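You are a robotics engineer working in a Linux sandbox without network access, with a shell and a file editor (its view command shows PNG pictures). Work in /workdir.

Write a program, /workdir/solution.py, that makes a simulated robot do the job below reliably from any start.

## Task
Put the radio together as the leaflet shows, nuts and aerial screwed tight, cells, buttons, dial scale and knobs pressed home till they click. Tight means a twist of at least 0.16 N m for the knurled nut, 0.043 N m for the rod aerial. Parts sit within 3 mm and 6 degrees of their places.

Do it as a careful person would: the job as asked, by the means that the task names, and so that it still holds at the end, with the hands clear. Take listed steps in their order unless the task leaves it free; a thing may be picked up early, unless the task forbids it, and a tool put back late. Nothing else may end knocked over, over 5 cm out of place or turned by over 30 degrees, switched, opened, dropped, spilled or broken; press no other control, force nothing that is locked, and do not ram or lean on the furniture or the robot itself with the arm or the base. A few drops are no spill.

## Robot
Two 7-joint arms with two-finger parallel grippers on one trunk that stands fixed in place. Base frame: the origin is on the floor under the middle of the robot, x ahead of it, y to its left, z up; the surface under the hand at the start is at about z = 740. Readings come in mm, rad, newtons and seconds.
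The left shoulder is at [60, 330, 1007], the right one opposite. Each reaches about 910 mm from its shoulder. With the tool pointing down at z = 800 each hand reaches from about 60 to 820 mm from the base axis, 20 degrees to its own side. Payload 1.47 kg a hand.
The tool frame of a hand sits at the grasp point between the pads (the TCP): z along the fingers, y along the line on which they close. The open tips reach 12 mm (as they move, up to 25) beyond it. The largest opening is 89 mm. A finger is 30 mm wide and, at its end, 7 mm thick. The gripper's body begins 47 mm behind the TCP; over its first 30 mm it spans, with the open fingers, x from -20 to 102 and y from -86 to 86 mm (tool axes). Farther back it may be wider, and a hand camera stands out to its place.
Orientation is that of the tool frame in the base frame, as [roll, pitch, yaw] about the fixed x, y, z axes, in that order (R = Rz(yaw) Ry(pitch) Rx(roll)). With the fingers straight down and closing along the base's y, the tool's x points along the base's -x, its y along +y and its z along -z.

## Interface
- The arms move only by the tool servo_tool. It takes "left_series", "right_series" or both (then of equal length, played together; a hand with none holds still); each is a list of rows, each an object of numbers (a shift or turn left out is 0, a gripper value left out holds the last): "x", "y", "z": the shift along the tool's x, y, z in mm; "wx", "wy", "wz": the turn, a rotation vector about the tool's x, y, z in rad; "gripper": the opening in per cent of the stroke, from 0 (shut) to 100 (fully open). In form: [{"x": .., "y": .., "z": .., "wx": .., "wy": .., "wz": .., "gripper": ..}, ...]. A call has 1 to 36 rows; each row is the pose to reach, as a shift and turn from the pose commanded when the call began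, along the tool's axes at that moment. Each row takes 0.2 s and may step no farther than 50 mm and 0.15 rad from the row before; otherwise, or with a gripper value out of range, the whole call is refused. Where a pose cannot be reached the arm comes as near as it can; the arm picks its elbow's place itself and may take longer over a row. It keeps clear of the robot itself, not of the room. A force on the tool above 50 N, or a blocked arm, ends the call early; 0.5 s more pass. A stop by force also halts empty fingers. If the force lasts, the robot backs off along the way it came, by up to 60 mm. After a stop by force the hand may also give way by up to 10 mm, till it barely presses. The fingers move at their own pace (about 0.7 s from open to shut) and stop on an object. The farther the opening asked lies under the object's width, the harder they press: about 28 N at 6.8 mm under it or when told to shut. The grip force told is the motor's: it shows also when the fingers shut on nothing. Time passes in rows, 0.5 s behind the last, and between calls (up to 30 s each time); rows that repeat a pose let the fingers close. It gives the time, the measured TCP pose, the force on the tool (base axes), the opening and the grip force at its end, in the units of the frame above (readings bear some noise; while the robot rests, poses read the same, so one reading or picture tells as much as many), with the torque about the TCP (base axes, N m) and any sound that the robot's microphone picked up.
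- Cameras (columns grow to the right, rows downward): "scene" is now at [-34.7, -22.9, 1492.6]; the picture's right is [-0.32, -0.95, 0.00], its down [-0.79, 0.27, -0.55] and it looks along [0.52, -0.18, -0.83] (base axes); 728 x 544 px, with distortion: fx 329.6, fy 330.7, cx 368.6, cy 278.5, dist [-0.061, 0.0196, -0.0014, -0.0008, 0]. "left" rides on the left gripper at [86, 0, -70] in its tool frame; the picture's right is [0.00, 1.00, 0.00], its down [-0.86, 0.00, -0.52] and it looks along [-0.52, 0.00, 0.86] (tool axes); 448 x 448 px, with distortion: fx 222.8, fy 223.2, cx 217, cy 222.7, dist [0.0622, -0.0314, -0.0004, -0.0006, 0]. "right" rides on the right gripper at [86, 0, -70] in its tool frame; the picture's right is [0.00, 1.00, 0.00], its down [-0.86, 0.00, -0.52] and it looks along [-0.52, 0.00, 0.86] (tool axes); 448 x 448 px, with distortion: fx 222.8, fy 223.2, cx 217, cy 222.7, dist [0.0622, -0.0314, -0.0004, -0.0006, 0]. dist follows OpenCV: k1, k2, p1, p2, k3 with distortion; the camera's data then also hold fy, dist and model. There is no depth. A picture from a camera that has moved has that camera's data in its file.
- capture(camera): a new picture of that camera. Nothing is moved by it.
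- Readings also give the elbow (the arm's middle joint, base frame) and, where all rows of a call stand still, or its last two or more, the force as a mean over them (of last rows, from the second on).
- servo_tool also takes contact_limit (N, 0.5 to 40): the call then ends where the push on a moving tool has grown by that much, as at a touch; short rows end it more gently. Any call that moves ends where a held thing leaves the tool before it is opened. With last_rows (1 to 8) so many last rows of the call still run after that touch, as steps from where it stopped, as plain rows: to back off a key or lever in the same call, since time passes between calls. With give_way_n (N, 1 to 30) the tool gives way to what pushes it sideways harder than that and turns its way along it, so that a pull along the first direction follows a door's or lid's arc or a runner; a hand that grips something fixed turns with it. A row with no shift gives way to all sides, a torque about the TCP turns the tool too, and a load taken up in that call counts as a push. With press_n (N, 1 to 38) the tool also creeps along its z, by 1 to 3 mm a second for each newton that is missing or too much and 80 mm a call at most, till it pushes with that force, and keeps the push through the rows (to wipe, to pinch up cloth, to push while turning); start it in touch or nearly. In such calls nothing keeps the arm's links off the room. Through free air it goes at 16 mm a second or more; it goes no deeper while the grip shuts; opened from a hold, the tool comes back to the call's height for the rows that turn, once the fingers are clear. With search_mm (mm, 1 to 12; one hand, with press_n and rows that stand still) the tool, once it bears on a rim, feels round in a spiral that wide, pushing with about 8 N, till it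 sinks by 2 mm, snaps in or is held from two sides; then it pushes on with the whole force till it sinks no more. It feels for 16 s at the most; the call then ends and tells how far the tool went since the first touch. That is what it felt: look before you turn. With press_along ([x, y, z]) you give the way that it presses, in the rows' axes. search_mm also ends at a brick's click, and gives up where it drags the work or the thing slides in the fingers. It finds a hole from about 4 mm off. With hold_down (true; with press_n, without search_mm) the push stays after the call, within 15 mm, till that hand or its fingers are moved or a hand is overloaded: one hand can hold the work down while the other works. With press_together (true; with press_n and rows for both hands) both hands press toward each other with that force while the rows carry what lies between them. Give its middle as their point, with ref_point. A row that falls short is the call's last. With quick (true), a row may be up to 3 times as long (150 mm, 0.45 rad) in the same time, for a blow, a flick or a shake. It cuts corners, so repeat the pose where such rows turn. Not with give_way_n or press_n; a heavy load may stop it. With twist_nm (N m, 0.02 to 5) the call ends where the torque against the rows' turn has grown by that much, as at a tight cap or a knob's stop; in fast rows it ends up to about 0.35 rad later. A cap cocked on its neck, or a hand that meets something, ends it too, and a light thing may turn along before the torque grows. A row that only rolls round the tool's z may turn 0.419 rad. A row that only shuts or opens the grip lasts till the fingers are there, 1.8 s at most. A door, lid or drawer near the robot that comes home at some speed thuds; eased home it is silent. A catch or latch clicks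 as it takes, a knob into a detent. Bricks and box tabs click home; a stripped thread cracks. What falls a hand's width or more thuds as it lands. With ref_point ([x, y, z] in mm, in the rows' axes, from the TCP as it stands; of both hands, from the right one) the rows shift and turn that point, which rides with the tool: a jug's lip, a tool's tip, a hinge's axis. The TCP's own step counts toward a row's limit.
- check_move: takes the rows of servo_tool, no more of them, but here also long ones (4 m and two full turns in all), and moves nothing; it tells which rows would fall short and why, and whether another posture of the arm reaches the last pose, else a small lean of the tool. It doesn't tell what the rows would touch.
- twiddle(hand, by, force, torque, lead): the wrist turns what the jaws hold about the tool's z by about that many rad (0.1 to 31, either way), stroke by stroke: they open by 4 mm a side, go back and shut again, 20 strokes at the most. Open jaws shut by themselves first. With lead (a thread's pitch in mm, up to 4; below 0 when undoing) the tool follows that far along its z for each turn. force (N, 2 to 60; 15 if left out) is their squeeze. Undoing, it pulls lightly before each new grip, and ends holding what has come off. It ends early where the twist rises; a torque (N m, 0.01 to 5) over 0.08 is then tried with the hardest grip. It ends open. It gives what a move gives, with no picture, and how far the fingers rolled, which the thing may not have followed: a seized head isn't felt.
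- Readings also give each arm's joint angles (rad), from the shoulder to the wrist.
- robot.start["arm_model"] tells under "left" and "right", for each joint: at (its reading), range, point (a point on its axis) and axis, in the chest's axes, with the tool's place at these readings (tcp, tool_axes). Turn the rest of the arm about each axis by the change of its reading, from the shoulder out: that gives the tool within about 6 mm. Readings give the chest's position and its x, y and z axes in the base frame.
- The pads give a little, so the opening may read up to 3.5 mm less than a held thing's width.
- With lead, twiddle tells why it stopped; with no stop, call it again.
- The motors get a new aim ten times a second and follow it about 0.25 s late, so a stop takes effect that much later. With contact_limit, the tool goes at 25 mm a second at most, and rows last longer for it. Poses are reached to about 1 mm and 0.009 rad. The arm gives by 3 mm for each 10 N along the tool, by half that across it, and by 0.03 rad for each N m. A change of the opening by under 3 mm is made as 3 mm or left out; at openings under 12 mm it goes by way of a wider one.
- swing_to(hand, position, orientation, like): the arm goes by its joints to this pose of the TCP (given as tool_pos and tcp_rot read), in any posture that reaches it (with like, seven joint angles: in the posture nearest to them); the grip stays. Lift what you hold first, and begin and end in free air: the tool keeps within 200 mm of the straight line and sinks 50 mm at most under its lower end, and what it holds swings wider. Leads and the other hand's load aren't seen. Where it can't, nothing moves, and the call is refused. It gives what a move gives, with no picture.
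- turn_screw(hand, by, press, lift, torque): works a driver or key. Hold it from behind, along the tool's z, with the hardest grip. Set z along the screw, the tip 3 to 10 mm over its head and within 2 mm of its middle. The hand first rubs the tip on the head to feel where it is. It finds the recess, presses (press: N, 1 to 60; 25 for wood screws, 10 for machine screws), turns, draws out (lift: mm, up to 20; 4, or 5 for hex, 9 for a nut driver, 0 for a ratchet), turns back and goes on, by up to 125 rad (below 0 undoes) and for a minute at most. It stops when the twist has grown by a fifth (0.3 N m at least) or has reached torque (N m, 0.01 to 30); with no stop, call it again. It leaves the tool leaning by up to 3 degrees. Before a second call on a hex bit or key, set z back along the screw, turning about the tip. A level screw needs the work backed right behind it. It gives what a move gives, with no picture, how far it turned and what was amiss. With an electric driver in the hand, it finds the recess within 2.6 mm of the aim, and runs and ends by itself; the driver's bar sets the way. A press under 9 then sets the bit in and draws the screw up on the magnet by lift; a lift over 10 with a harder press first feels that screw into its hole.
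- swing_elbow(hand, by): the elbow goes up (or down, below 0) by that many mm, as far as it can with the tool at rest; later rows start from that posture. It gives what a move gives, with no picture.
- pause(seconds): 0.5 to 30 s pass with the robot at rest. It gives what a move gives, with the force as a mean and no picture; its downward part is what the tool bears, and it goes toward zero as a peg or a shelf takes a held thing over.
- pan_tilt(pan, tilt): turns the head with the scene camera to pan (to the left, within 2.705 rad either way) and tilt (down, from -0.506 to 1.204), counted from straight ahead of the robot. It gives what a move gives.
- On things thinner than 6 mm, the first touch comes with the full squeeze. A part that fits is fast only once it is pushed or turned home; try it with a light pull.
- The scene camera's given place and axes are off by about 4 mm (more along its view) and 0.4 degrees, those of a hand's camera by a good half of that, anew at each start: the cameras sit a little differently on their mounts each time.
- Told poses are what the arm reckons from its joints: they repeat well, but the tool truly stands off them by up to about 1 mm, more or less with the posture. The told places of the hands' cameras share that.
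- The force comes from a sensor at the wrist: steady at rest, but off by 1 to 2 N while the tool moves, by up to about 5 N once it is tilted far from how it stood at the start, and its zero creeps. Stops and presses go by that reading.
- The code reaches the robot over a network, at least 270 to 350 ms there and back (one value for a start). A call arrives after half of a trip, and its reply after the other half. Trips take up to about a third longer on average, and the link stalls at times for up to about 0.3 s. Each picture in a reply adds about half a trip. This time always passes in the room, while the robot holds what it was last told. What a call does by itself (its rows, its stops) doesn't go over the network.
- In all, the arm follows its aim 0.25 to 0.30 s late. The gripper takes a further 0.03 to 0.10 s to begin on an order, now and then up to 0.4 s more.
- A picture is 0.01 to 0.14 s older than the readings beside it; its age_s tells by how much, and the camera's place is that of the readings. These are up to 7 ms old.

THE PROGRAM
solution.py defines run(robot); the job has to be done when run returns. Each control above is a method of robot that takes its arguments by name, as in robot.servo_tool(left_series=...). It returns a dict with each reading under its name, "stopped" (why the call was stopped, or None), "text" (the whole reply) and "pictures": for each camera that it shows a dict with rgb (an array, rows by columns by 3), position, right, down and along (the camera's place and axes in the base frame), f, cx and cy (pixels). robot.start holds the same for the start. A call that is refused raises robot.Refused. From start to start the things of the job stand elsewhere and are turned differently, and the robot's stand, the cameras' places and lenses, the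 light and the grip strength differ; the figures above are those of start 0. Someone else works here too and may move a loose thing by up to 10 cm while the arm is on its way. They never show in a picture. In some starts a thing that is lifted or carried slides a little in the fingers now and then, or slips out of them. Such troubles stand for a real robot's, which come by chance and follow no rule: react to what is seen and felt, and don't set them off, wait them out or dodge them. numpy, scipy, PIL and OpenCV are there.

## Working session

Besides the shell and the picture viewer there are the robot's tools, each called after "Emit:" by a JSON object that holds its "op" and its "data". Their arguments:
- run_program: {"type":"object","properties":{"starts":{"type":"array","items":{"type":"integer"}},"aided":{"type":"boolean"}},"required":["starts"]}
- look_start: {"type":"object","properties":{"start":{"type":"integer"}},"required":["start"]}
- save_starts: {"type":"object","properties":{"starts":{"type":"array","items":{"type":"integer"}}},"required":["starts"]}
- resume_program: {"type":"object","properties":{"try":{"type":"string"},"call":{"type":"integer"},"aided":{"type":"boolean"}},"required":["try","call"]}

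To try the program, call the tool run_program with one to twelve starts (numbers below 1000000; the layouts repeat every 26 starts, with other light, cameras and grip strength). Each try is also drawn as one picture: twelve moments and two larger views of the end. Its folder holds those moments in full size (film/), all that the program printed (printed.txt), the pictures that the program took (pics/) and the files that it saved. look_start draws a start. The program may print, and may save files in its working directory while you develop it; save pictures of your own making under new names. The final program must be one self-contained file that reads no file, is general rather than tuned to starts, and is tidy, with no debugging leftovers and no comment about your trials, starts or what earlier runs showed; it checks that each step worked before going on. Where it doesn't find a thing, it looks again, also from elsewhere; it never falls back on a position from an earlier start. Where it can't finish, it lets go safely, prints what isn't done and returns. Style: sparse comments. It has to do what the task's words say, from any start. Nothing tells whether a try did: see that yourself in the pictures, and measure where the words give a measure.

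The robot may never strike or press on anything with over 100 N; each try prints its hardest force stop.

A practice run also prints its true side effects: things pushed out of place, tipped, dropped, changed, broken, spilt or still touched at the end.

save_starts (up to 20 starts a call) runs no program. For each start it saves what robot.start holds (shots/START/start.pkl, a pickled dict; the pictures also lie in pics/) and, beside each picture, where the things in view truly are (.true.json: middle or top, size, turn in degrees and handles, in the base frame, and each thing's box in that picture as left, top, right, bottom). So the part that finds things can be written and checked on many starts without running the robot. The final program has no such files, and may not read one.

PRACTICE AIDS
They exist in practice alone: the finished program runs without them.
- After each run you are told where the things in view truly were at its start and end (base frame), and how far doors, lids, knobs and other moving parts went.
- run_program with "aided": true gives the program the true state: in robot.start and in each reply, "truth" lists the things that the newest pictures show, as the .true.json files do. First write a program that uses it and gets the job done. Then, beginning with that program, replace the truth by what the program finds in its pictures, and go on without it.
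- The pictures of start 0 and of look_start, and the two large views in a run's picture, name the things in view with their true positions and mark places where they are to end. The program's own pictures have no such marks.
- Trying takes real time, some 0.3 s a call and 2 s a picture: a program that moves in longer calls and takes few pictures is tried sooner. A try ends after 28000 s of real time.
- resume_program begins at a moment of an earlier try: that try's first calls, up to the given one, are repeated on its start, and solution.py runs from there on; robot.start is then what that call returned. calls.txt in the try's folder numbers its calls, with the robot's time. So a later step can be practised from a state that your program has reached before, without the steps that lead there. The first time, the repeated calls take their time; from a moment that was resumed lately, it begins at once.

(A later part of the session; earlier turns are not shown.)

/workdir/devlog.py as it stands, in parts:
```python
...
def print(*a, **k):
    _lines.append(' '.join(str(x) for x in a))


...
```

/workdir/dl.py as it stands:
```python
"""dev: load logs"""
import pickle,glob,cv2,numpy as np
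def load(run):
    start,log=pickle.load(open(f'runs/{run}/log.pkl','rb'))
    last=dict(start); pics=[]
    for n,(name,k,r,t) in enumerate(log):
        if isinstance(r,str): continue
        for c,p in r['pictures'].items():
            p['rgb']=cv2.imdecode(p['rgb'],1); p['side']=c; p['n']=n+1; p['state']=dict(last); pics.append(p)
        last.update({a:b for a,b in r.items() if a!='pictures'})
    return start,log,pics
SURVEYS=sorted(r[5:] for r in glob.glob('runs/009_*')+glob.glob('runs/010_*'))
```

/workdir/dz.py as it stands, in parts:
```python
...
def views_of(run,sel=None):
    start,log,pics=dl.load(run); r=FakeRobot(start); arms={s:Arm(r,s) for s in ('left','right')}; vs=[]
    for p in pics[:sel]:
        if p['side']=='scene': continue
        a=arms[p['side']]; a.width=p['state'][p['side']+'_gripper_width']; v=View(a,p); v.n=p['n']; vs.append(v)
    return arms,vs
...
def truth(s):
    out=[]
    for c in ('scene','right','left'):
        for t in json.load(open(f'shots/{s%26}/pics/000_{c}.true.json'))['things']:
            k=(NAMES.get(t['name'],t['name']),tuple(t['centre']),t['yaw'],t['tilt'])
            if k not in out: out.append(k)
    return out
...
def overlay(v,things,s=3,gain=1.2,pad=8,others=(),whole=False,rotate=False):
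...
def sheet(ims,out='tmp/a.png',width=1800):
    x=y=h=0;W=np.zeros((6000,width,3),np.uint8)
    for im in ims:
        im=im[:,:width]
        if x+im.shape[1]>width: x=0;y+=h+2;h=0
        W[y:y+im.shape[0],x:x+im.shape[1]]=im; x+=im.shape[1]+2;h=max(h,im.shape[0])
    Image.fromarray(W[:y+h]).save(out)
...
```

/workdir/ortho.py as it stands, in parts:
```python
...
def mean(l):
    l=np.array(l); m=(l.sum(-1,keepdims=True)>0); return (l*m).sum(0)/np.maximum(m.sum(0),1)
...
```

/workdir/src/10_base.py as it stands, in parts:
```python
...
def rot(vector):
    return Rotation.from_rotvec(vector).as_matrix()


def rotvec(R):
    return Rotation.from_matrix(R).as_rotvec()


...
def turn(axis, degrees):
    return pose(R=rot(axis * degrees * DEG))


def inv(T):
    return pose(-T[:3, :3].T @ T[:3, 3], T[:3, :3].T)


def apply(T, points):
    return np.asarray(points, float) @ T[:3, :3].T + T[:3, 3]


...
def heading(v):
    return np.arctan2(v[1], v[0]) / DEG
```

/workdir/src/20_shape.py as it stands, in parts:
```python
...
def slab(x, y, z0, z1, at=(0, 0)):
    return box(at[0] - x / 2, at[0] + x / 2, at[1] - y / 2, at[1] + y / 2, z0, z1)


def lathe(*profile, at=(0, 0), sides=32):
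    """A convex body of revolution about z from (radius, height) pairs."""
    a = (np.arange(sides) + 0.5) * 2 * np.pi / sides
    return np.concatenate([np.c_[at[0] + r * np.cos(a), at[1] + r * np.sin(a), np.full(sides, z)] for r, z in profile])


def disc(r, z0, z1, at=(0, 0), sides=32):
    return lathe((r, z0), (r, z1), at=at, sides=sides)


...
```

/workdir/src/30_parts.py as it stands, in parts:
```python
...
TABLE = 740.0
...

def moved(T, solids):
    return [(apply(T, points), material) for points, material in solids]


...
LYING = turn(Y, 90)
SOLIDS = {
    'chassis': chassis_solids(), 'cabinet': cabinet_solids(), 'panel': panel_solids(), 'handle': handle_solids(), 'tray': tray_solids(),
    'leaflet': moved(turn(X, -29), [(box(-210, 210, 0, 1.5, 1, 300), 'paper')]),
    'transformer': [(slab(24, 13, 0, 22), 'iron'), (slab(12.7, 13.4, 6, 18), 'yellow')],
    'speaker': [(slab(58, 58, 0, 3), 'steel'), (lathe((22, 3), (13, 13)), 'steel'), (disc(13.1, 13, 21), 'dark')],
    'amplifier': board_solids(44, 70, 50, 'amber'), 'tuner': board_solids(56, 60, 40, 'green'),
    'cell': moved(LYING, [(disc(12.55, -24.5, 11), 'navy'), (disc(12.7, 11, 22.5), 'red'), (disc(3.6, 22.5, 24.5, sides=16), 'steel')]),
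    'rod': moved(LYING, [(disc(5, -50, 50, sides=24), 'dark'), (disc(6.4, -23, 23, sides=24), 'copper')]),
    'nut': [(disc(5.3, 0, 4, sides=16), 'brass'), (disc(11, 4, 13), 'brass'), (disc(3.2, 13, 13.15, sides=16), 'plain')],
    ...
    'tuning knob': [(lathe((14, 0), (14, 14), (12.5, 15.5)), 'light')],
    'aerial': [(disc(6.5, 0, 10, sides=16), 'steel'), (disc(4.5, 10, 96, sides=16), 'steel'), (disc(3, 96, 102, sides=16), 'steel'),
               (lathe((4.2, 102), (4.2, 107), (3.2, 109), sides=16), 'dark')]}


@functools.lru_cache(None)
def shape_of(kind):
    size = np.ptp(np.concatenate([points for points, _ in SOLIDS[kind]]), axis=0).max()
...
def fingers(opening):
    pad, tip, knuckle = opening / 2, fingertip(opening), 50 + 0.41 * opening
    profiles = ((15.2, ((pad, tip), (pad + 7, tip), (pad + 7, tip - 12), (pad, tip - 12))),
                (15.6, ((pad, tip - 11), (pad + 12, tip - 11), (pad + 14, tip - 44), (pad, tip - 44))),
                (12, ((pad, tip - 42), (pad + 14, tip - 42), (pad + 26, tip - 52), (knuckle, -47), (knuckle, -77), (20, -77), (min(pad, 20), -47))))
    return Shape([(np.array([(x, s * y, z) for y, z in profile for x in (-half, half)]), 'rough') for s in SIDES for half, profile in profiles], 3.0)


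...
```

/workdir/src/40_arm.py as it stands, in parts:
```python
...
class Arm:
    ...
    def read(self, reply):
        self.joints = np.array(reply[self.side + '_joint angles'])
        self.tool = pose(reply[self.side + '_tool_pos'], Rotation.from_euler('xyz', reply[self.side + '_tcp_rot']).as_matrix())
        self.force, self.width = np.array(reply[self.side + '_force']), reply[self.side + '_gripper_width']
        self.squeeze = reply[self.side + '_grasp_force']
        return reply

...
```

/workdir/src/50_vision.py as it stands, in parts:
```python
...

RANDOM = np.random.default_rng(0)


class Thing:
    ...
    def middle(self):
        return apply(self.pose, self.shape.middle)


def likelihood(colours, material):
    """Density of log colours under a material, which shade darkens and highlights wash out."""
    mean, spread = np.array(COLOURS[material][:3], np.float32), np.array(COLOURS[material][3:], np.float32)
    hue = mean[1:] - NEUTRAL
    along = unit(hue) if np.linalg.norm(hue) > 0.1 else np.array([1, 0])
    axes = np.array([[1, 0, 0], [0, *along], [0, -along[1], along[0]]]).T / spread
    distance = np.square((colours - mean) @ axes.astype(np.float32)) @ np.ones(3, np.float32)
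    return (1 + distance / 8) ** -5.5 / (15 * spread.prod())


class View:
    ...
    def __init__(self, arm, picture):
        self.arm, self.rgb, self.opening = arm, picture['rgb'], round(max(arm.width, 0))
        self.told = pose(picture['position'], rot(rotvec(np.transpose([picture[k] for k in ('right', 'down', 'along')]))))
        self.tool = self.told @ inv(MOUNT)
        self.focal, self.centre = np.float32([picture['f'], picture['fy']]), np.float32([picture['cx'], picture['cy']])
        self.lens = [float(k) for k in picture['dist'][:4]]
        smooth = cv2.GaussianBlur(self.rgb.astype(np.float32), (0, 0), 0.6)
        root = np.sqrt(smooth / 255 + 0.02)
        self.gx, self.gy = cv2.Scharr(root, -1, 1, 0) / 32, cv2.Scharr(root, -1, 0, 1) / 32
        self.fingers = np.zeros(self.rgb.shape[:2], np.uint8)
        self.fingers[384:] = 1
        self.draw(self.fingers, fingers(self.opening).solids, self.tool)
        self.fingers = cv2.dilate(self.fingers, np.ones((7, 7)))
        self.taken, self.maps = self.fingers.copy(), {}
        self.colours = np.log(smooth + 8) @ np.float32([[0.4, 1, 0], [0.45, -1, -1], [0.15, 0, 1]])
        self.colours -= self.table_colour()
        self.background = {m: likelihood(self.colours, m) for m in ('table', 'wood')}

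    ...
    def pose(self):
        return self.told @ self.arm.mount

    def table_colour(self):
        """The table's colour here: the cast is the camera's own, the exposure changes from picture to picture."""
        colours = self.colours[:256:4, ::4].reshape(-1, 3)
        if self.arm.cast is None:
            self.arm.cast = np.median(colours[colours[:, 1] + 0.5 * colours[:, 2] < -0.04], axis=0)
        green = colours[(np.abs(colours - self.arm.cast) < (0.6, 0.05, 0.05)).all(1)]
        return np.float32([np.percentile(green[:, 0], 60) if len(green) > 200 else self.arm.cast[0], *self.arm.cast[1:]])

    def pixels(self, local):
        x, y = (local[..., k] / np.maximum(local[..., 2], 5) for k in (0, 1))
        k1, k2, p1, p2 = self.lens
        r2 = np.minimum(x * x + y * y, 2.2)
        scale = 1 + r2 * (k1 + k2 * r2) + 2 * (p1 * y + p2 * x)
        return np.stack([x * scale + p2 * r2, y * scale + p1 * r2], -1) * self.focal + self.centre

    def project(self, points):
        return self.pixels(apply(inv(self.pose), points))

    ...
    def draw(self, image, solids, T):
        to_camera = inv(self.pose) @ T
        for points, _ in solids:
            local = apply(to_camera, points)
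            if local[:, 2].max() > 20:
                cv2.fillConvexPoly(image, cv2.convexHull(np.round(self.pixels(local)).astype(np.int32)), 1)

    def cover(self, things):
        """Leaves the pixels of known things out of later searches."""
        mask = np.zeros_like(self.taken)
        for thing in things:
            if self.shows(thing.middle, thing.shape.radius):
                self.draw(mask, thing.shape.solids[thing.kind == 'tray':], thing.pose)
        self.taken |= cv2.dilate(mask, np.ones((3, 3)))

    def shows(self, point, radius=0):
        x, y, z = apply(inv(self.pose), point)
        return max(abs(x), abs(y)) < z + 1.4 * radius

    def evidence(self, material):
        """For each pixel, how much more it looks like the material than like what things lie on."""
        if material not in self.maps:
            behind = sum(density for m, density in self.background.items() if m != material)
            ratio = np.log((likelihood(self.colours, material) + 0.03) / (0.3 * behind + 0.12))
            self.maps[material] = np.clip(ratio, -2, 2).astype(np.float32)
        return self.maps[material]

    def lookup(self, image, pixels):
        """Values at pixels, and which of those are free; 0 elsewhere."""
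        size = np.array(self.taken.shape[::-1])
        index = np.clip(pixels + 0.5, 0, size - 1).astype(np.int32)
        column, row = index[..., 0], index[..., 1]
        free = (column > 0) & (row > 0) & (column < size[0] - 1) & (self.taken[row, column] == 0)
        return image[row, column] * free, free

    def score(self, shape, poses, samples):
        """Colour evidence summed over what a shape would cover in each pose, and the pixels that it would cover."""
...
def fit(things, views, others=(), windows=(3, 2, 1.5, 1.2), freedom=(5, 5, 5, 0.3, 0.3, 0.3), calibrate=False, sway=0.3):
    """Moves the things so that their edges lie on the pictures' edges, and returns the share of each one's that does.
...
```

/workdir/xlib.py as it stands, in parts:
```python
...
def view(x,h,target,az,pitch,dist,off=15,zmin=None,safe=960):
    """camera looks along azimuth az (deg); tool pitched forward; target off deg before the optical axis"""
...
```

View /workdir/tmp/a.png

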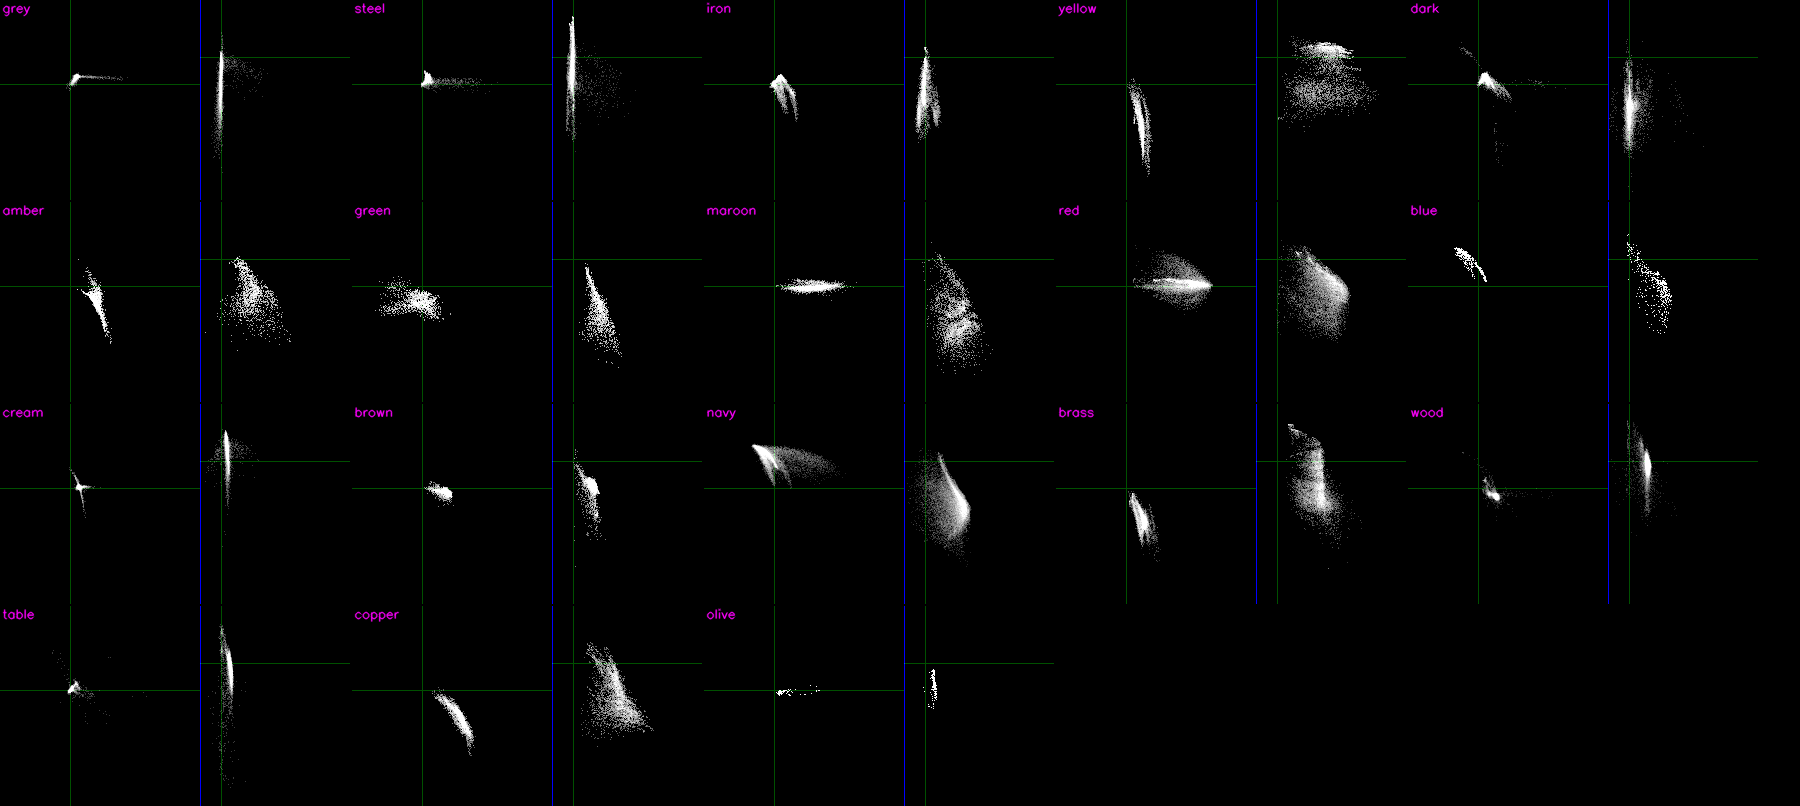

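```bash
cd /workdir && cat > src/15_colour.py <<'E'
# Colours relative to the table top, as logarithms: brightness, red and blue over green; then their spreads
# in brightness, saturation and hue.
COLOURS = {
    'table': (-0.08, 0, 0, 0.27, 0.035, 0.025), 'wood': (-0.08, 0.3, -0.16, 0.22, 0.05, 0.035), 'paper': (0.15, 0.12, 0.1, 0.25, 0.03, 0.035),
    'grey': (-0.38, 0.1, 0.15, 0.35, 0.03, 0.03), 'dark': (-1.05, 0.11, 0.13, 0.33, 0.05, 0.06), 'steel': (-0.15, 0.11, 0.11, 0.45, 0.04, 0.05),
    'light': (0.03, 0.1, 0.15, 0.25, 0.03, 0.03), 'iron': (-0.65, 0.09, 0.11, 0.4, 0.05, 0.08), 'red': (-0.47, 1.02, 0.04, 0.3, 0.26, 0.08),
    'yellow': (-0.1, 0.26, -0.81, 0.4, 0.25, 0.05), 'blue': (-0.43, -0.24, 0.6, 0.28, 0.2, 0.06), 'navy': (-0.76, -0.16, 0.67, 0.28, 0.17, 0.08),
    'brass': (-0.45, 0.29, -0.65, 0.38, 0.14, 0.055), 'copper': (-0.6, 0.64, -0.49, 0.36, 0.2, 0.06), 'cream': (0.22, 0.15, 0.02, 0.2, 0.025, 0.025),
    'ivory': (0.2, 0.16, -0.15, 0.3, 0.06, 0.04), 'maroon': (-1.05, 0.72, -0.02, 0.38, 0.19, 0.07), 'olive': (-0.35, 0.1, -0.05, 0.3, 0.05, 0.04),
    'brown': (-0.47, 0.42, -0.07, 0.2, 0.08, 0.045), 'amber': (-0.65, 0.47, -0.4, 0.33, 0.18, 0.08), 'green': (-0.95, -0.2, -0.3, 0.35, 0.16, 0.18)}
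NEUTRAL = np.array([0.1, 0.14])
MATERIALS = [*COLOURS, 'plain', 'rough']


E
python3 - <<'E'
s=open('src/50_vision.py').read()
s=s.replace("""        self.colours = np.log(smooth + 8) @ np.float32([[0.4, 1, 0], [0.45, -1, -1], [0.15, 0, 1]])
        self.colours -= self.table_colour()
""","""        self.colours = np.log((smooth / self.table_colour(smooth) + 0.06) / 1.06) @ OPPONENTS
""")
i=s.index("    def table_colour"); j=s.index("    def pixels")
s=s[:i]+'''    def table_colour(self, image):
        """The table's colour here: the cast is the camera's own, the exposure changes from picture to picture."""
        colours = np.log(image[:256:4, ::4].reshape(-1, 3) + 1) @ OPPONENTS
        if self.arm.cast is None:
            self.arm.cast = np.median(colours[colours[:, 1] + 0.5 * colours[:, 2] < -0.04], axis=0)
        green = colours[(np.abs(colours - self.arm.cast) < (0.6, 0.05, 0.05)).all(1)]
        brightness = np.percentile(green[:, 0], 60) if len(green) > 200 else self.arm.cast[0]
        return np.exp(np.float32([brightness, *self.arm.cast[1:]]) @ np.linalg.inv(OPPONENTS))

'''+s[j:]
s=s.replace("RANDOM = np.random.default_rng(0)\n","RANDOM = np.random.default_rng(0)\nOPPONENTS = np.float32([[0.4, 1, 0], [0.45, -1, -1], [0.15, 0, 1]])\n")
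s+='''def scatter(poses, shape, spread):
    """Random variations of poses, turned about the shape's middle."""
    steps = RANDOM.normal(size=(len(poses), 6)) * spread
    varied = poses.copy()
    varied[:, :3, :3] = rot(steps[:, 3:]) @ poses[:, :3, :3]
    varied[:, :3, 3] += steps[:, :3] + (poses[:, :3, :3] - varied[:, :3, :3]) @ shape.middle
    return varied


def climb(shape, poses, views, spread, rounds=7, crowd=40, samples=200):
    """Moves each pose to where the pictures' colours suit the shape best."""
    for k in range(rounds):
        tried = scatter(np.repeat(poses, crowd, 0), shape, np.asarray(spread) * 0.72 ** k)
        tried[::crowd] = poses
        merit = sum(view.score(shape, tried, samples)[0] for view in views).reshape(-1, crowd)
        best = tried.reshape(-1, crowd, 4, 4)[np.arange(len(poses))[:, None], np.argsort(-merit, axis=1)[:, :4]]
        poses = best.mean(1)
        poses[:, :3, :3] = rot(rotvec(poses[:, :3, :3]))
        poses[:, :3, 3] += (best[..., :3, :3].mean(1) - poses[:, :3, :3]) @ shape.middle
    return poses


def colour_fit(thing, views):
    """Mean colour evidence over a thing, and the number of pixels that it rests on."""
    total, seen = sum(view.score(thing.shape, thing.pose[None], 600)[:, 0] for view in views)
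    return total / (seen + 15), seen


def resting_poses(kind, views, ground, inside, count, lean):
    """Random poses that put the part on the ground under pixels of its colour."""
    shape, material = shape_of(kind), SOLIDS[kind][0][1]
    faces = shape.face[shape.material == MATERIALS.index(material)]
    pixels = [np.argwhere((view.evidence(material) > 0.7) & (view.taken == 0))[:, ::-1] for view in views]
    pixels = [p[RANDOM.integers(len(p), size=min(4 * len(p), 6000))] if len(p) else p for p in pixels]
    rays = np.concatenate([view.rays(p) for view, p in zip(views, pixels)])
    eyes = np.concatenate([np.tile(view.pose[:3, 3], (len(p), 1)) for view, p in zip(views, pixels)])
    n = len(rays)
    if not n:
        return np.zeros((0, 4, 4))
    rests = np.array([T[:3, :3] for T in RESTS.get(kind, [np.eye(4)])])
    leaning = RANDOM.normal(size=(n, 3)) * (lean, lean, 0) * (RANDOM.random((n, 1)) < 0.5)
    R = rot(leaning) @ rot(RANDOM.uniform(-np.pi, np.pi, (n, 1)) * Z) @ rests[RANDOM.integers(len(rests), size=n)]
    spot = np.einsum('nij,nj->ni', R, faces[RANDOM.integers(len(faces), size=n)])
    height = spot[:, 2] - (R[:, 2] @ shape.corners[::len(shape.corners) // 150 + 1].T).min(1)
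    at = eyes
    for base in (TABLE, None):
        at = eyes + rays * ((height + (base or ground(at)) - eyes[:, 2]) / np.minimum(rays[:, 2], -0.05))[:, None]
    agreed = sum(view.lookup(view.evidence(material), view.project(at))[0] for view in views)
    poses = np.tile(np.eye(4), (n, 1, 1))
    poses[:, :3, :3], poses[:, :3, 3] = R, at - spot
    return RANDOM.permutation(poses[inside(at - spot) & (agreed > 0.7)])[:count]


def search(kind, views, ground, inside, others, hints=(), count=1500, keep=6, lean=0.0):
    """Candidates for a part with their qualities, best first."""
    shape = shape_of(kind)
    poses = resting_poses(kind, views, ground, inside, count, lean)
    size, upright = min(shape.radius, 60), kind in FLAT
    chosen = list(hints)
    if len(poses):
        merit = sum(view.score(shape, poses, 60)[0] for view in views)
        middles = poses[:, :3, :3] @ shape.middle + poses[:, :3, 3]
        while len(chosen) < keep + len(hints) and merit.max() > 0:
            best = merit.argmax()
            chosen.append(poses[best])
            near = np.linalg.norm(middles - middles[best], axis=1) < size
            merit[near] *= 0.6
            merit[near & (np.einsum('nij,ij->n', poses[:, :3, :3], poses[best, :3, :3]) > 2.7)] = 0
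    if not chosen:
        return []
    tilt = 0 if upright else 0.06 + lean / 2
    poses = climb(shape, np.array(chosen), [v for v in views if any(v.shows(T[:3, 3], size) for T in chosen)],
                  (size / 6, size / 6, 0 if upright else 2.5, tilt, tilt, 0.2))
    found = []
    for T in [*hints, *poses]:
        thing = Thing(kind, T)
        if colour_fit(thing, views)[0] > -0.5 and not any(np.abs(apply(T, shape.corners) - apply(U.pose, shape.corners)).max() < 1.5 for _, U in found):
            edges = fit([thing], views, others, (4, 3, 2, 1.2), (5, 5, 0.5 if upright else 4, tilt + 0.003, tilt + 0.003, 0.2))[0]
            colour, seen = colour_fit(thing, views)
            thing.marks = (edges, colour, seen)
            found.append((edges * np.clip(colour + 0.5, 0, 2.5) / 2 * seen / (seen + 60), thing))
    return sorted(found, key=lambda pair: -pair[0])


'''
open('src/50_vision.py','w').write(s)
s=open('src/30_parts.py').read()
s=s.replace('''@functools.lru_cache(None)
def shape_of''','''FLAT = ('chassis', 'cabinet', 'panel', 'tray', 'leaflet')
CAPS = ('red button', 'yellow button', 'blue button', 'volume knob', 'tuning knob')
RESTS = {kind: [np.eye(4), np.eye(4), LYING] for kind in (*CAPS, 'nut', 'aerial')}


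@functools.lru_cache(None)
def shape_of''').replace("moved(LYING, [(disc(5, -50, 50, sides=24), 'dark'), (disc(6.4, -23, 23, sides=24), 'copper')])","moved(LYING, [(disc(6.4, -23, 23, sides=24), 'copper'), (disc(5, -50, 50, sides=24), 'dark')])")
s=s.replace("[(slab(58, 58, 0, 3), 'steel'), (lathe((22, 3), (13, 13)), 'steel'), (disc(13.1, 13, 21), 'dark')]","[(disc(13.1, 13, 21), 'dark'), (slab(58, 58, 0, 3), 'steel'), (lathe((22, 3), (13, 13)), 'steel')]")
open('src/30_parts.py','w').write(s)
E
cat > t6.py <<'E'
from dz import *
ORDER=['leaflet','tray','cabinet','panel','chassis','handle','cell','cell','cell','rod','speaker','amplifier','tuner','dial scale','nut','nut','red button','blue button','yellow button','transformer','volume knob','tuning knob','aerial']
HOME={'amplifier':pose((-12,87,8)),'tuner':pose((64,87,8)),'aerial':pose((124,88,8)),'dial scale':pose((16,-36,16))}
ims=[]; ALL={}
for run in [dl.SURVEYS[int(a)] for a in sys.argv[1:]]:
    s=int(run.split('start')[1]); arms,vs=views_of(run); things=[]; tray=None; tr=truth(s); t0=time.time(); out=[]
    def ground(P):
        if tray is None: return TABLE
        return TABLE+8*(np.abs(apply(inv(tray.pose),P)[:,:2])<(143,118)).all(1)
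    inside=lambda P:(P[:,0]>190)&(P[:,0]<980)&(P[:,1]>-920)&(P[:,1]<350)
    for kind in ORDER:
        t=time.time()
        c=search(kind,vs,ground,inside,things,[tray.pose@HOME[kind]] if kind in HOME else ())
        if not c: out.append(kind+' NONE'); continue
        q,th=c[0]; other=[p for p,o in c if np.linalg.norm(o.middle-th.middle)>20]+[0]
        e=[np.linalg.norm(th.middle-k[1]) for k in tr if k[0]==kind]
        out.append(f"{kind} {q:.2f}/{other[0]:.2f} ({th.marks[0]:.2f},{th.marks[1]:.1f}) "+(f'e{min(e):.0f}' if e else str(th.middle.round()))+f' {time.time()-t:.1f}s')
        things.append(th)
        if kind=='tray': tray=th
        if kind=='handle':
            for side in arms.values(): fit(things[1:],[v for v in vs if v.arm is side],(),(4,3,2,1.5,1.2),(3,3,.3,.002,.002,.03),True)
        for v in vs: v.cover([th])
    print(run,round(time.time()-t0),' | '.join(out)); ALL[run]=[(t.kind,t.pose) for t in things]
    ims+=[overlay(vs[i],things,2,1,whole=True) for i in (1,8)]
sheet(ims[:4])
E
python3 t6.py 3 4
```

```text
009_start7 15 leaflet 0.48/0.32 (0.49,1.5) [ 840. -203.  872.] 0.5s | tray 0.27/0.16 (0.25,1.6) [566. -28. 759.] 0.6s | cabinet 0.81/0.04 (0.76,1.6) e3 0.9s | panel 0.90/0.01 (0.78,1.8) e3 1.1s | chassis 0.62/0.09 (0.59,1.6) e3 2.4s | handle 0.55/0.01 (0.67,1.2) e3 0.3s | cell 0.68/0.54 (0.66,1.6) e3 0.5s | cell 0.54/0.53 (0.61,1.3) e1 0.4s | cell 0.53/0.00 (0.60,1.3) e2 0.4s | rod 0.65/0.00 (0.71,1.4) e1 0.3s | speaker 0.76/0.34 (0.67,1.8) e1 0.5s | amplifier 0.44/0.13 (0.54,1.3) e3 0.5s | tuner 0.35/0.07 (0.55,0.9) e2 0.5s | dial scale 0.78/0.29 (0.71,1.7) [535. -40. 759.] 0.8s | nut 0.75/0.67 (0.75,1.6) e3 0.5s | nut 0.67/0.10 (0.72,1.6) e3 0.4s | red button 0.53/0.00 (0.71,1.1) e3 0.5s | blue button 0.68/0.00 (0.77,1.4) [410. -89. 748.]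 0.5s | yellow button 0.58/0.00 (0.54,1.8) e2 0.4s | transformer 0.22/0.16 (0.25,1.4) e249 0.6s | volume knob 0.41/0.20 (0.62,0.9) [387.  -7. 748.] 0.4s | tuning knob 0.31/0.19 (0.31,1.7) [ 831. -407.  756.] 0.3s | aerial 0.14/0.10 (0.12,1.9) [ 168. -310.  798.] 0.5s
010_start0 13 leaflet 0.43/0.04 (0.54,1.1) [ 846. -226.  871.] 0.5s | tray 0.61/0.29 (0.54,1.8) [569. -28. 758.] 0.6s | cabinet 0.63/0.00 (0.68,1.4) e6 0.5s | panel 0.87/0.11 (0.75,1.8) e4 1.0s | chassis 0.27/0.13 (0.26,1.6) e4 2.3s | handle 0.55/0.20 (0.63,1.3) e4 0.5s | cell 0.67/0.66 (0.67,1.5) e4 0.5s | cell 0.66/0.61 (0.69,1.5) e3 0.4s | cell 0.61/0.00 (0.62,1.5) e4 0.4s | rod 0.63/0.00 (0.79,1.1) e3 0.2s | speaker 0.64/0.36 (0.62,1.6) e2 0.5s | amplifier 0.42/0.12 (0.55,1.1) e4 0.5s | tuner 0.43/0.09 (0.56,1.2) e5 0.4s | dial scale 0.72/0.18 (0.71,1.5) [534. -42. 758.] 0.6s | nut 0.75/0.75 (0.73,1.6) e1 0.4s | nut 0.76/0.09 (0.75,1.7) e2 0.3s | red button 0.43/0.00 (0.65,0.9) e1 0.3s | blue button 0.72/0.00 (0.73,1.7) [ 459. -217.  745.] 0.4s | yellow button 0.72/0.00 (0.72,1.7) e1 0.3s | transformer 0.27/0.23 (0.26,1.7) e177 0.4s | volume knob 0.41/0.16 (0.61,0.9) [ 457. -291.  748.] 0.5s | tuning knob 0.53/0.21 (0.56,1.5) [493. 175. 742.] 0.4s | aerial 0.21/0.20 (0.20,1.7) [793.   1. 790.] 0.6s
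```

View /workdir/tmp/a.png

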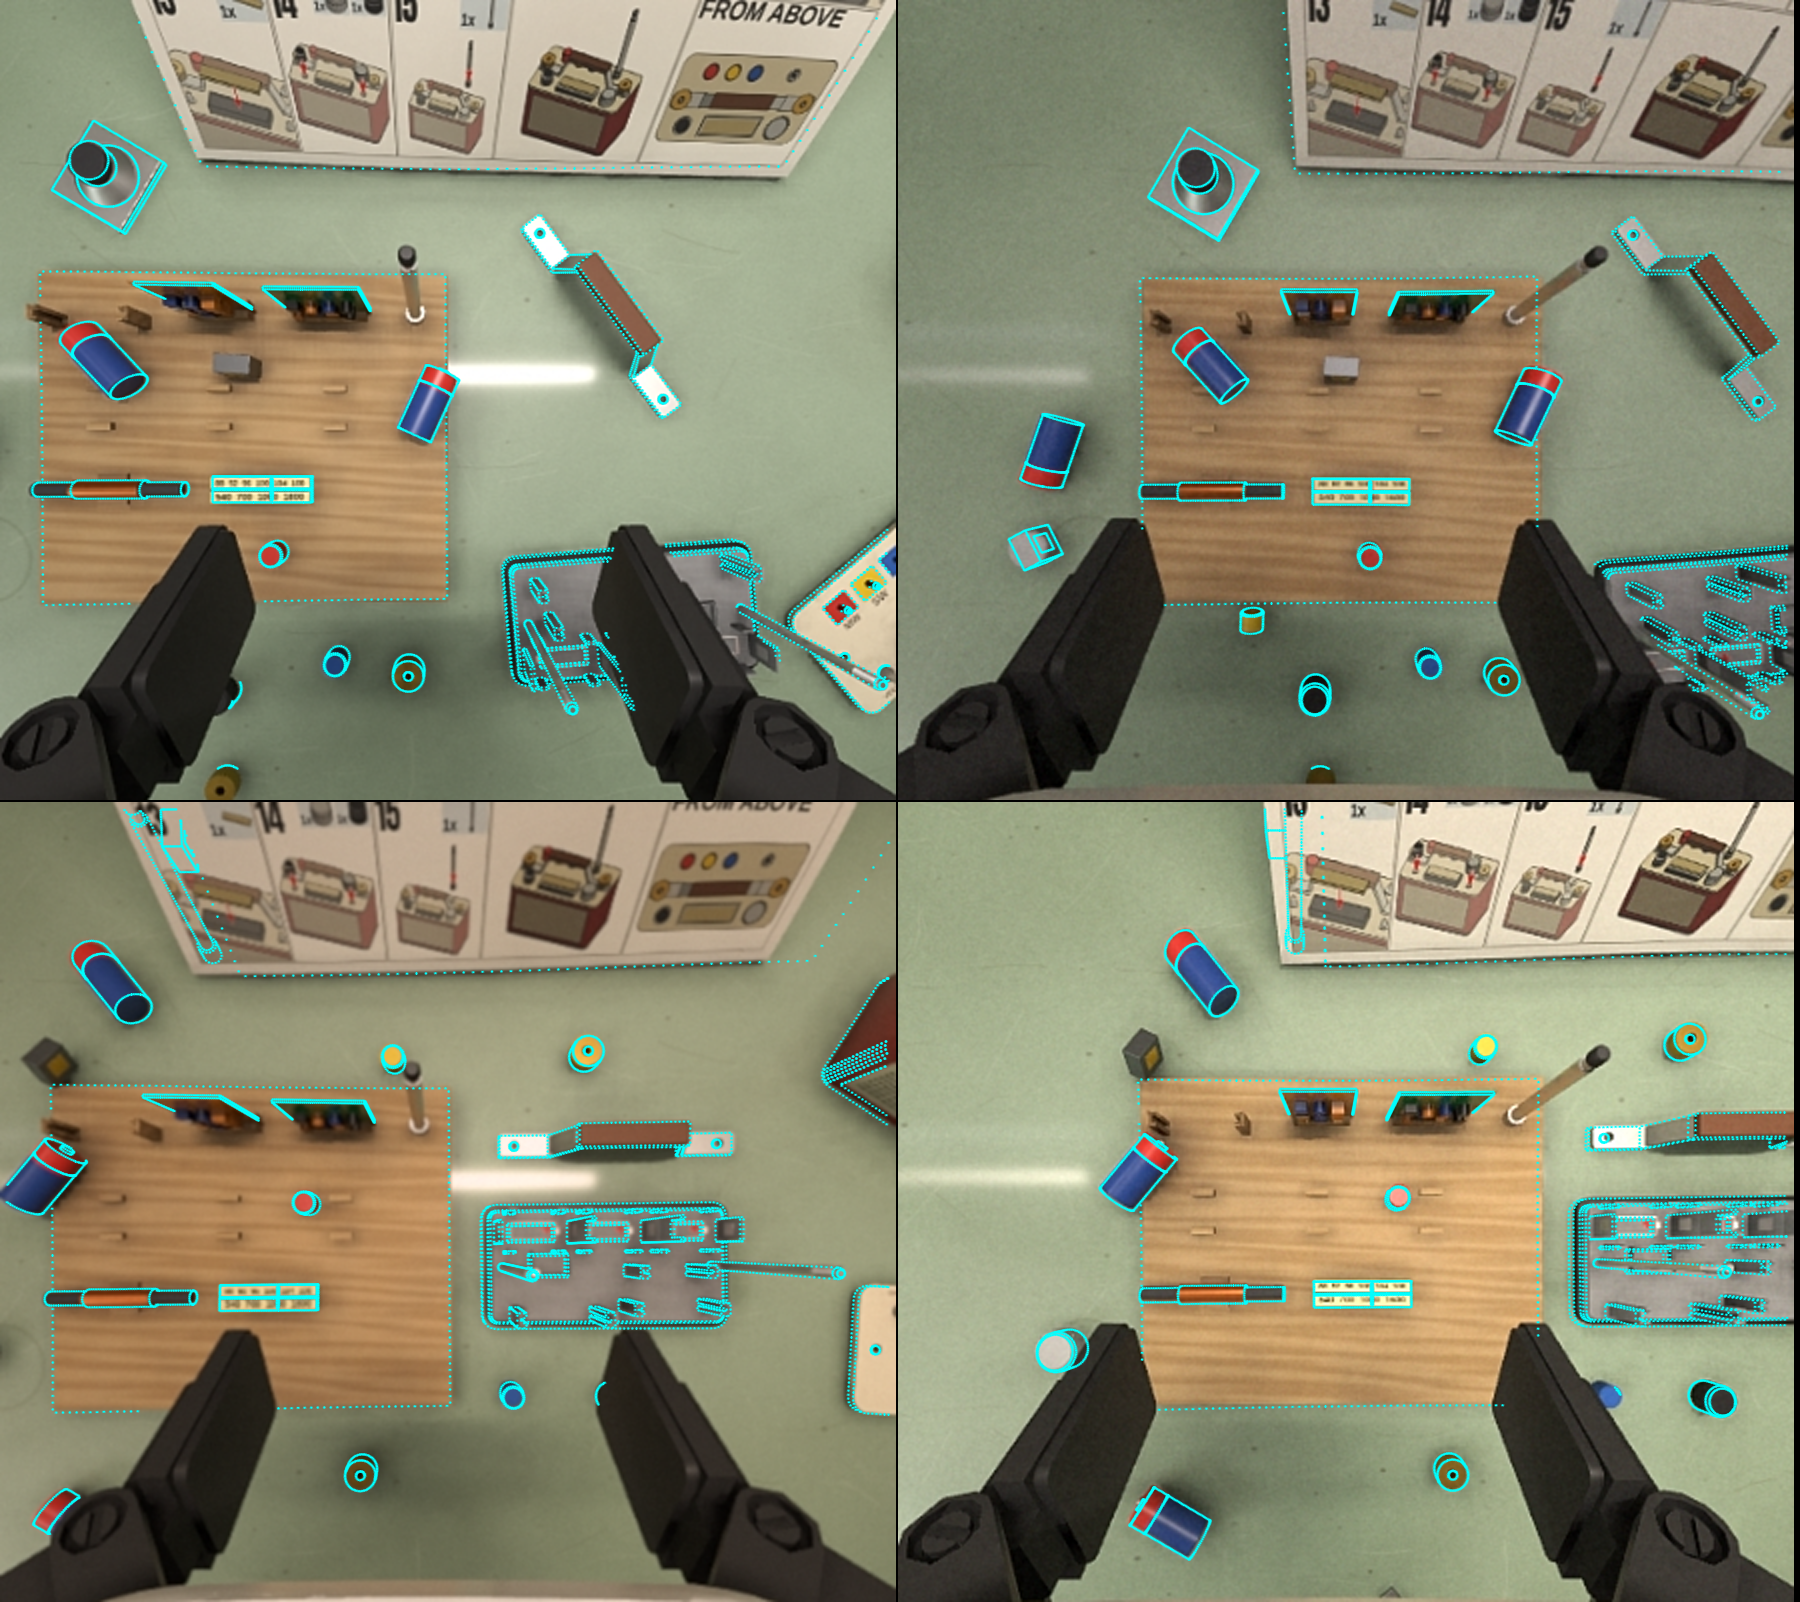

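```bash
cd /workdir && python3 - <<'E'
s=open('src/50_vision.py').read()
s=s.replace("""        self.taken, self.maps = self.fingers.copy(), {}
""","""        self.maps = {}
        self.cover([])
""")
i=s.index("    def cover("); j=s.index("    def shows")
s=s[:i]+'''    def cover(self, things, afresh=True):
        """Leaves the fingers, the room and known things out of searches."""
        if afresh:
            height, width = self.fingers.shape
            rays, eye = self.rays(np.mgrid[2:height:4, 2:width:4].reshape(2, -1).T[:, ::-1]), self.pose[:3, 3]
            room = ~on_table(eye + rays * (TABLE - eye[2]) / np.minimum(rays[:, 2:], -0.01), 4)
            self.taken = self.fingers | cv2.resize(room.reshape(height // 4, -1).astype(np.uint8), (width, height))
        mask = np.zeros_like(self.taken)
        for thing in things:
            if self.shows(thing.middle, thing.shape.radius):
                self.draw(mask, COVERS.get(thing.kind, thing.shape.solids), thing.pose)
        self.taken |= cv2.dilate(mask, np.ones((5, 5)))

'''+s[j:]
s=s.replace("""    size, upright = min(shape.radius, 60), kind in FLAT
""","""    size, upright = shape.radius, kind in FLAT
""").replace("""                  (size / 6, size / 6, 0 if upright else 2.5, tilt, tilt, 0.2))""","""                  (size / 6, size / 6, 0 if upright else 2.5, tilt, tilt, 0.2), 10 if upright else 7)""")
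s=s.replace("""            thing.marks = (edges, colour, seen)
            found.append((edges * np.clip(colour + 0.5, 0, 2.5) / 2 * seen / (seen + 60), thing))""","""            thing.marks = (edges, colour, seen)
            if lowest(thing) > TABLE - 8:
                found.append((edges * np.clip(colour + 1, 0, 2.5) / 2.5 * seen / (seen + 60), thing))""")
s=s.replace("def likelihood(","def lowest(thing):\n    return apply(thing.pose, thing.shape.corners)[:, 2].min()\n\n\ndef likelihood(")
open('src/50_vision.py','w').write(s)
s=open('src/30_parts.py').read()
s=s.replace("""    'aerial': [(disc(6.5, 0, 10, sides=16), 'steel'), (disc(4.5, 10, 96, sides=16), 'steel'), (disc(3, 96, 102, sides=16), 'steel'),
               (lathe((4.2, 102), (4.2, 107), (3.2, 109), sides=16), 'dark')]}""","""    'aerial': [(lathe((4.2, 102), (4.2, 107), (3.2, 109), sides=16), 'dark'),
               *((disc(r, z0, z1, sides=16), 'chrome') for r, z0, z1 in ((6.5, 0, 10), (4.5, 10, 96), (3, 96, 102)))]}""")
s=s.replace("FLAT = (","""COVERS = {'tray': SOLIDS['tray'][-4:], 'leaflet': moved(turn(X, -29), [(box(x, x + 45, 0, 1, z, z + 40), 'paper') for x in range(-225, 225, 45) for z in range(-6, 300, 40)])}
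HOMES = {'amplifier': pose((-12, 87, 8)), 'tuner': pose((64, 87, 8)), 'aerial': pose((124, 88, 8)), 'dial scale': pose((16, -36, 16))}
FLAT = (""")
s=s.replace("def moved(",'''def on_table(points, margin=0):
    x, y = points[..., 0], points[..., 1]
    return (x > 200 + margin) & (x < 1003 - margin) & (y > -932 + margin) & (y < 355 - margin)


def moved(''')
open('src/30_parts.py','w').write(s)
s=open('src/15_colour.py').read()
s=s.replace("0.16, 0.18)}","0.16, 0.18),\n    'chrome': (-0.2, 0.15, 0, 0.45, 0.13, 0.07)}")
open('src/15_colour.py','w').write(s)
E
cat > src/60_world.py <<'E'
# ---------------------------------------------------------------- what lies where

LARGE = ['leaflet', 'tray', 'cabinet', 'panel', 'chassis', 'handle']
SMALL = ['cell', 'cell', 'cell', 'rod', 'speaker', 'amplifier', 'tuner', 'dial scale', 'nut', 'nut',
         'red button', 'blue button', 'yellow button', 'tuning knob', 'volume knob', 'transformer', 'aerial']
GOOD = 0.3


class World:
    def __init__(self):
        self.things = []

    def first(self, kind):
        return next((thing for thing in self.things if thing.kind == kind), None)

    def besides(self, *these):
        return [thing for thing in self.things if thing not in these and thing.pose is not None]

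    def ground(self, points):
        tray = self.first('tray')
        if tray is None:
            return TABLE
        return TABLE + 8 * (np.abs(apply(inv(tray.pose), points)[..., :2]) < tray.shape.high[:2]).all(-1)

    def candidates(self, kind, views, others, inside=on_table, hints=(), **options):
        tray = self.first('tray')
        if tray and kind in HOMES and inside((tray.pose @ HOMES[kind])[:3, 3]):
            hints = [*hints, tray.pose @ HOMES[kind]]
        return search(kind, views, self.ground, inside, others, hints, **options)

    def discover(self, kinds, views):
        """Finds the kinds in turn; each find is kept out of the later searches."""
        for kind in kinds:
            found = self.candidates(kind, views, self.besides())
            if not found or found[0][0] < GOOD:
                found = sorted(found + self.candidates(kind, views, self.besides(), count=5000, keep=12, lean=0.5), key=lambda pair: -pair[0])
            if found and found[0][0] > GOOD / 2:
                thing = found[0][1]
                thing.q = found[0][0], max([p for p, o in found if np.linalg.norm(o.middle - thing.middle) > 20] + [0])
                if kind == 'tray' and thing.pose[0, 1] < 0:
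                    thing.pose = thing.pose @ turn(Z, 180)
                self.things.append(thing)
                for view in views:
                    view.cover([thing], afresh=False)


E
cat > t6.py <<'E'
from dz import *
ims=[]
for run in ([dl.SURVEYS[int(a)] for a in sys.argv[1:]] or dl.SURVEYS):
    s=int(run.split('start')[1]); arms,vs=views_of(run); tr=truth(s); t0=time.time(); out=[]; w=World()
    w.discover(LARGE,vs)
    for side in arms.values(): fit(w.things[1:],[v for v in vs if v.arm is side],(),(4,3,2,1.5,1.2),(3,3,.3,.002,.002,.03),True)
    for v in vs: v.cover(w.things)
    w.discover(SMALL,vs)
    for th in w.things:
        e=min([np.linalg.norm(th.middle-k[1]) for k in tr if k[0]==th.kind]+[1e9]); yaw=''
        if th.kind in('chassis','panel','cabinet'): 
            d=(heading(th.pose[:3,0])-[k[2] for k in tr if k[0]==th.kind][0]+180)%360-180
            if abs(d)>3: yaw=f' YAW{d:.0f}'
        if th.q[0]<.45 or 7<e<1e8 or yaw or (th.q[1]>.25 and th.kind not in('cell','nut')): out.append(f"{th.kind} {th.q[0]:.2f}/{th.q[1]:.2f} ({th.marks[0]:.2f},{th.marks[1]:.1f}) "+(f'e{e:.0f}' if e<1e8 else str(th.middle.round()))+yaw)
    print(run,round(time.time()-t0),len(w.things),' | '.join(out),flush=True)
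    pickle.dump(([(t.kind,t.pose) for t in w.things],{k:a.mount for k,a in arms.items()}),open(f'tmp/world_{s}.pkl','wb'))
E
export OMP_NUM_THREADS=1 OPENBLAS_NUM_THREADS=1; python3 t6.py 0 1 2 3 4 5 > tmp/o1 & python3 t6.py 6 7 8 9 10 11; wait; cat tmp/o1
```

```text
010_start16 16 23 leaflet 0.38/0.30 (0.46,1.1) [ 831. -300.  932.] | chassis 0.36/0.12 (0.36,1.6) e3 | speaker 0.60/0.26 (0.61,1.8) e2 | blue button 0.42/0.00 (0.59,1.0) [ 768. -206.  748.] | tuning knob 0.16/0.14 (0.17,1.7) [852. -63. 760.] | volume knob 0.41/0.20 (0.60,0.8) [444.  -1. 749.] | aerial 0.40/0.25 (0.68,0.5) [ 707. -198.  804.]
010_start18 16 23 leaflet 0.26/0.15 (0.31,1.2) [ 921. -241.  820.] | tray 0.29/0.18 (0.29,1.7) [617. -26. 760.] | panel 0.68/0.25 (0.68,1.8) e5 | chassis 0.41/0.12 (0.41,1.7) e5 | tuning knob 0.52/0.27 (0.58,1.3) [ 459. -391.  751.] | volume knob 0.39/0.14 (0.56,0.8) [ 411. -100.  752.] | transformer 0.43/0.31 (0.61,0.8) e5 | aerial 0.44/0.31 (0.62,0.8) [ 705. -147.  805.]
010_start21 14 23 amplifier 0.42/0.00 (0.49,1.3) e3 | nut 0.42/0.12 (0.61,0.9) e4 | tuning knob 0.44/0.08 (0.49,1.3) [ 577. -111.  759.] | volume knob 0.34/0.10 (0.55,0.7) [ 690. -344.  750.] | transformer 0.41/0.20 (0.54,1.0) e5 | aerial 0.43/0.21 (0.63,0.8) [ 659. -146.  805.]
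010_start25 18 22 chassis 0.38/0.13 (0.38,1.8) e3 | speaker 0.29/0.23 (0.29,1.5) e206 | amplifier 0.45/0.19 (0.55,1.2) e1 | tuner 0.44/0.06 (0.57,1.2) e8 | dial scale 0.67/0.25 (0.68,1.7) [533. -41. 761.] | nut 0.37/0.10 (0.45,1.1) e3 | volume knob 0.50/0.33 (0.61,1.2) [529. 209. 749.] | transformer 0.23/0.22 (0.24,1.5) e319 | aerial 0.42/0.38 (0.43,1.9) [ 788. -291.  740.]
010_start6 16 23 leaflet 0.33/0.22 (0.39,1.1) [ 851. -269.  871.] | amplifier 0.44/0.00 (0.50,1.3) e4 | volume knob 0.43/0.14 (0.54,1.1) [550. 156. 744.] | transformer 0.35/0.29 (0.37,1.8) e111 | aerial 0.49/0.36 (0.66,0.9) [ 658. -147.  803.]
010_start9 14 23 panel 0.74/0.30 (0.74,1.8) e2 | amplifier 0.40/0.00 (0.50,1.2) e3 | volume knob 0.20/0.13 (0.30,0.7) [585.  51. 766.] | transformer 0.31/0.28 (0.34,1.7) e291 | aerial 0.40/0.26 (0.63,0.7) [ 659. -148.  804.]
009_start1 19 21 leaflet 0.38/0.24 (0.38,1.6) [ 934. -226.  788.] | tray 0.65/0.31 (0.65,1.8) [ 572. -129.  761.] | chassis 0.27/0.14 (0.27,1.6) e2 | cell 0.41/0.00 (0.48,1.2) e2 | tuner 0.48/0.14 (0.54,1.4) e10 | red button 0.43/0.04 (0.63,1.0) e2 | transformer 0.37/0.28 (0.39,1.8) e367
009_start17 14 23 leaflet 0.38/0.23 (0.43,1.2) [ 841. -213.  870.] | panel 0.70/0.27 (0.70,1.8) e2 | tuner 0.55/0.11 (0.60,1.5) e10 | volume knob 0.45/0.31 (0.64,0.9) [ 362. -194.  744.] | transformer 0.53/0.34 (0.66,1.1) e3 | aerial 0.46/0.27 (0.70,0.7) [ 672. -159.  799.]
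009_start19 14 23 speaker 0.41/0.35 (0.41,1.6) e10 | amplifier 0.44/0.00 (0.53,1.2) e1 | tuner 0.43/0.00 (0.54,1.1) e8 | red button 0.44/0.00 (0.64,1.0) e4 | volume knob 0.39/0.32 (0.58,0.7) [374. 142. 750.] | transformer 0.59/0.28 (0.66,1.4) e2 | aerial 0.45/0.38 (0.69,0.7) [ 658. -148.  806.]
009_start7 13 23 tuner 0.48/0.14 (0.56,1.4) e8 | dial scale 0.71/0.36 (0.72,1.8) [535. -39. 759.] | transformer 0.42/0.26 (0.57,1.0) e4 | aerial 0.46/0.38 (0.70,0.7) [ 658. -147.  804.]
010_start0 16 23 leaflet 0.24/0.23 (0.28,1.1) [ 855. -209.  872.] | panel 0.75/0.28 (0.75,1.8) e3 | chassis 0.30/0.06 (0.31,1.6) e4 | tuner 0.50/0.04 (0.56,1.4) e9 | dial scale 0.69/0.31 (0.70,1.5) [534. -42. 757.] | volume knob 0.44/0.14 (0.61,0.9) [ 458. -291.  747.] | transformer 0.54/0.29 (0.69,1.1) e4 | aerial 0.42/0.41 (0.43,1.8) [776. -70. 743.]
010_start10 15 23 chassis 0.45/0.08 (0.45,1.8) e3 | amplifier 0.42/0.01 (0.53,1.2) e4 | tuner 0.50/0.13 (0.55,1.5) e9 | nut 0.44/0.15 (0.58,1.0) e2 | volume knob 0.43/0.27 (0.62,0.8) [365. -34. 749.] | aerial 0.39/0.23 (0.64,0.6) [ 657. -148.  802.]
```

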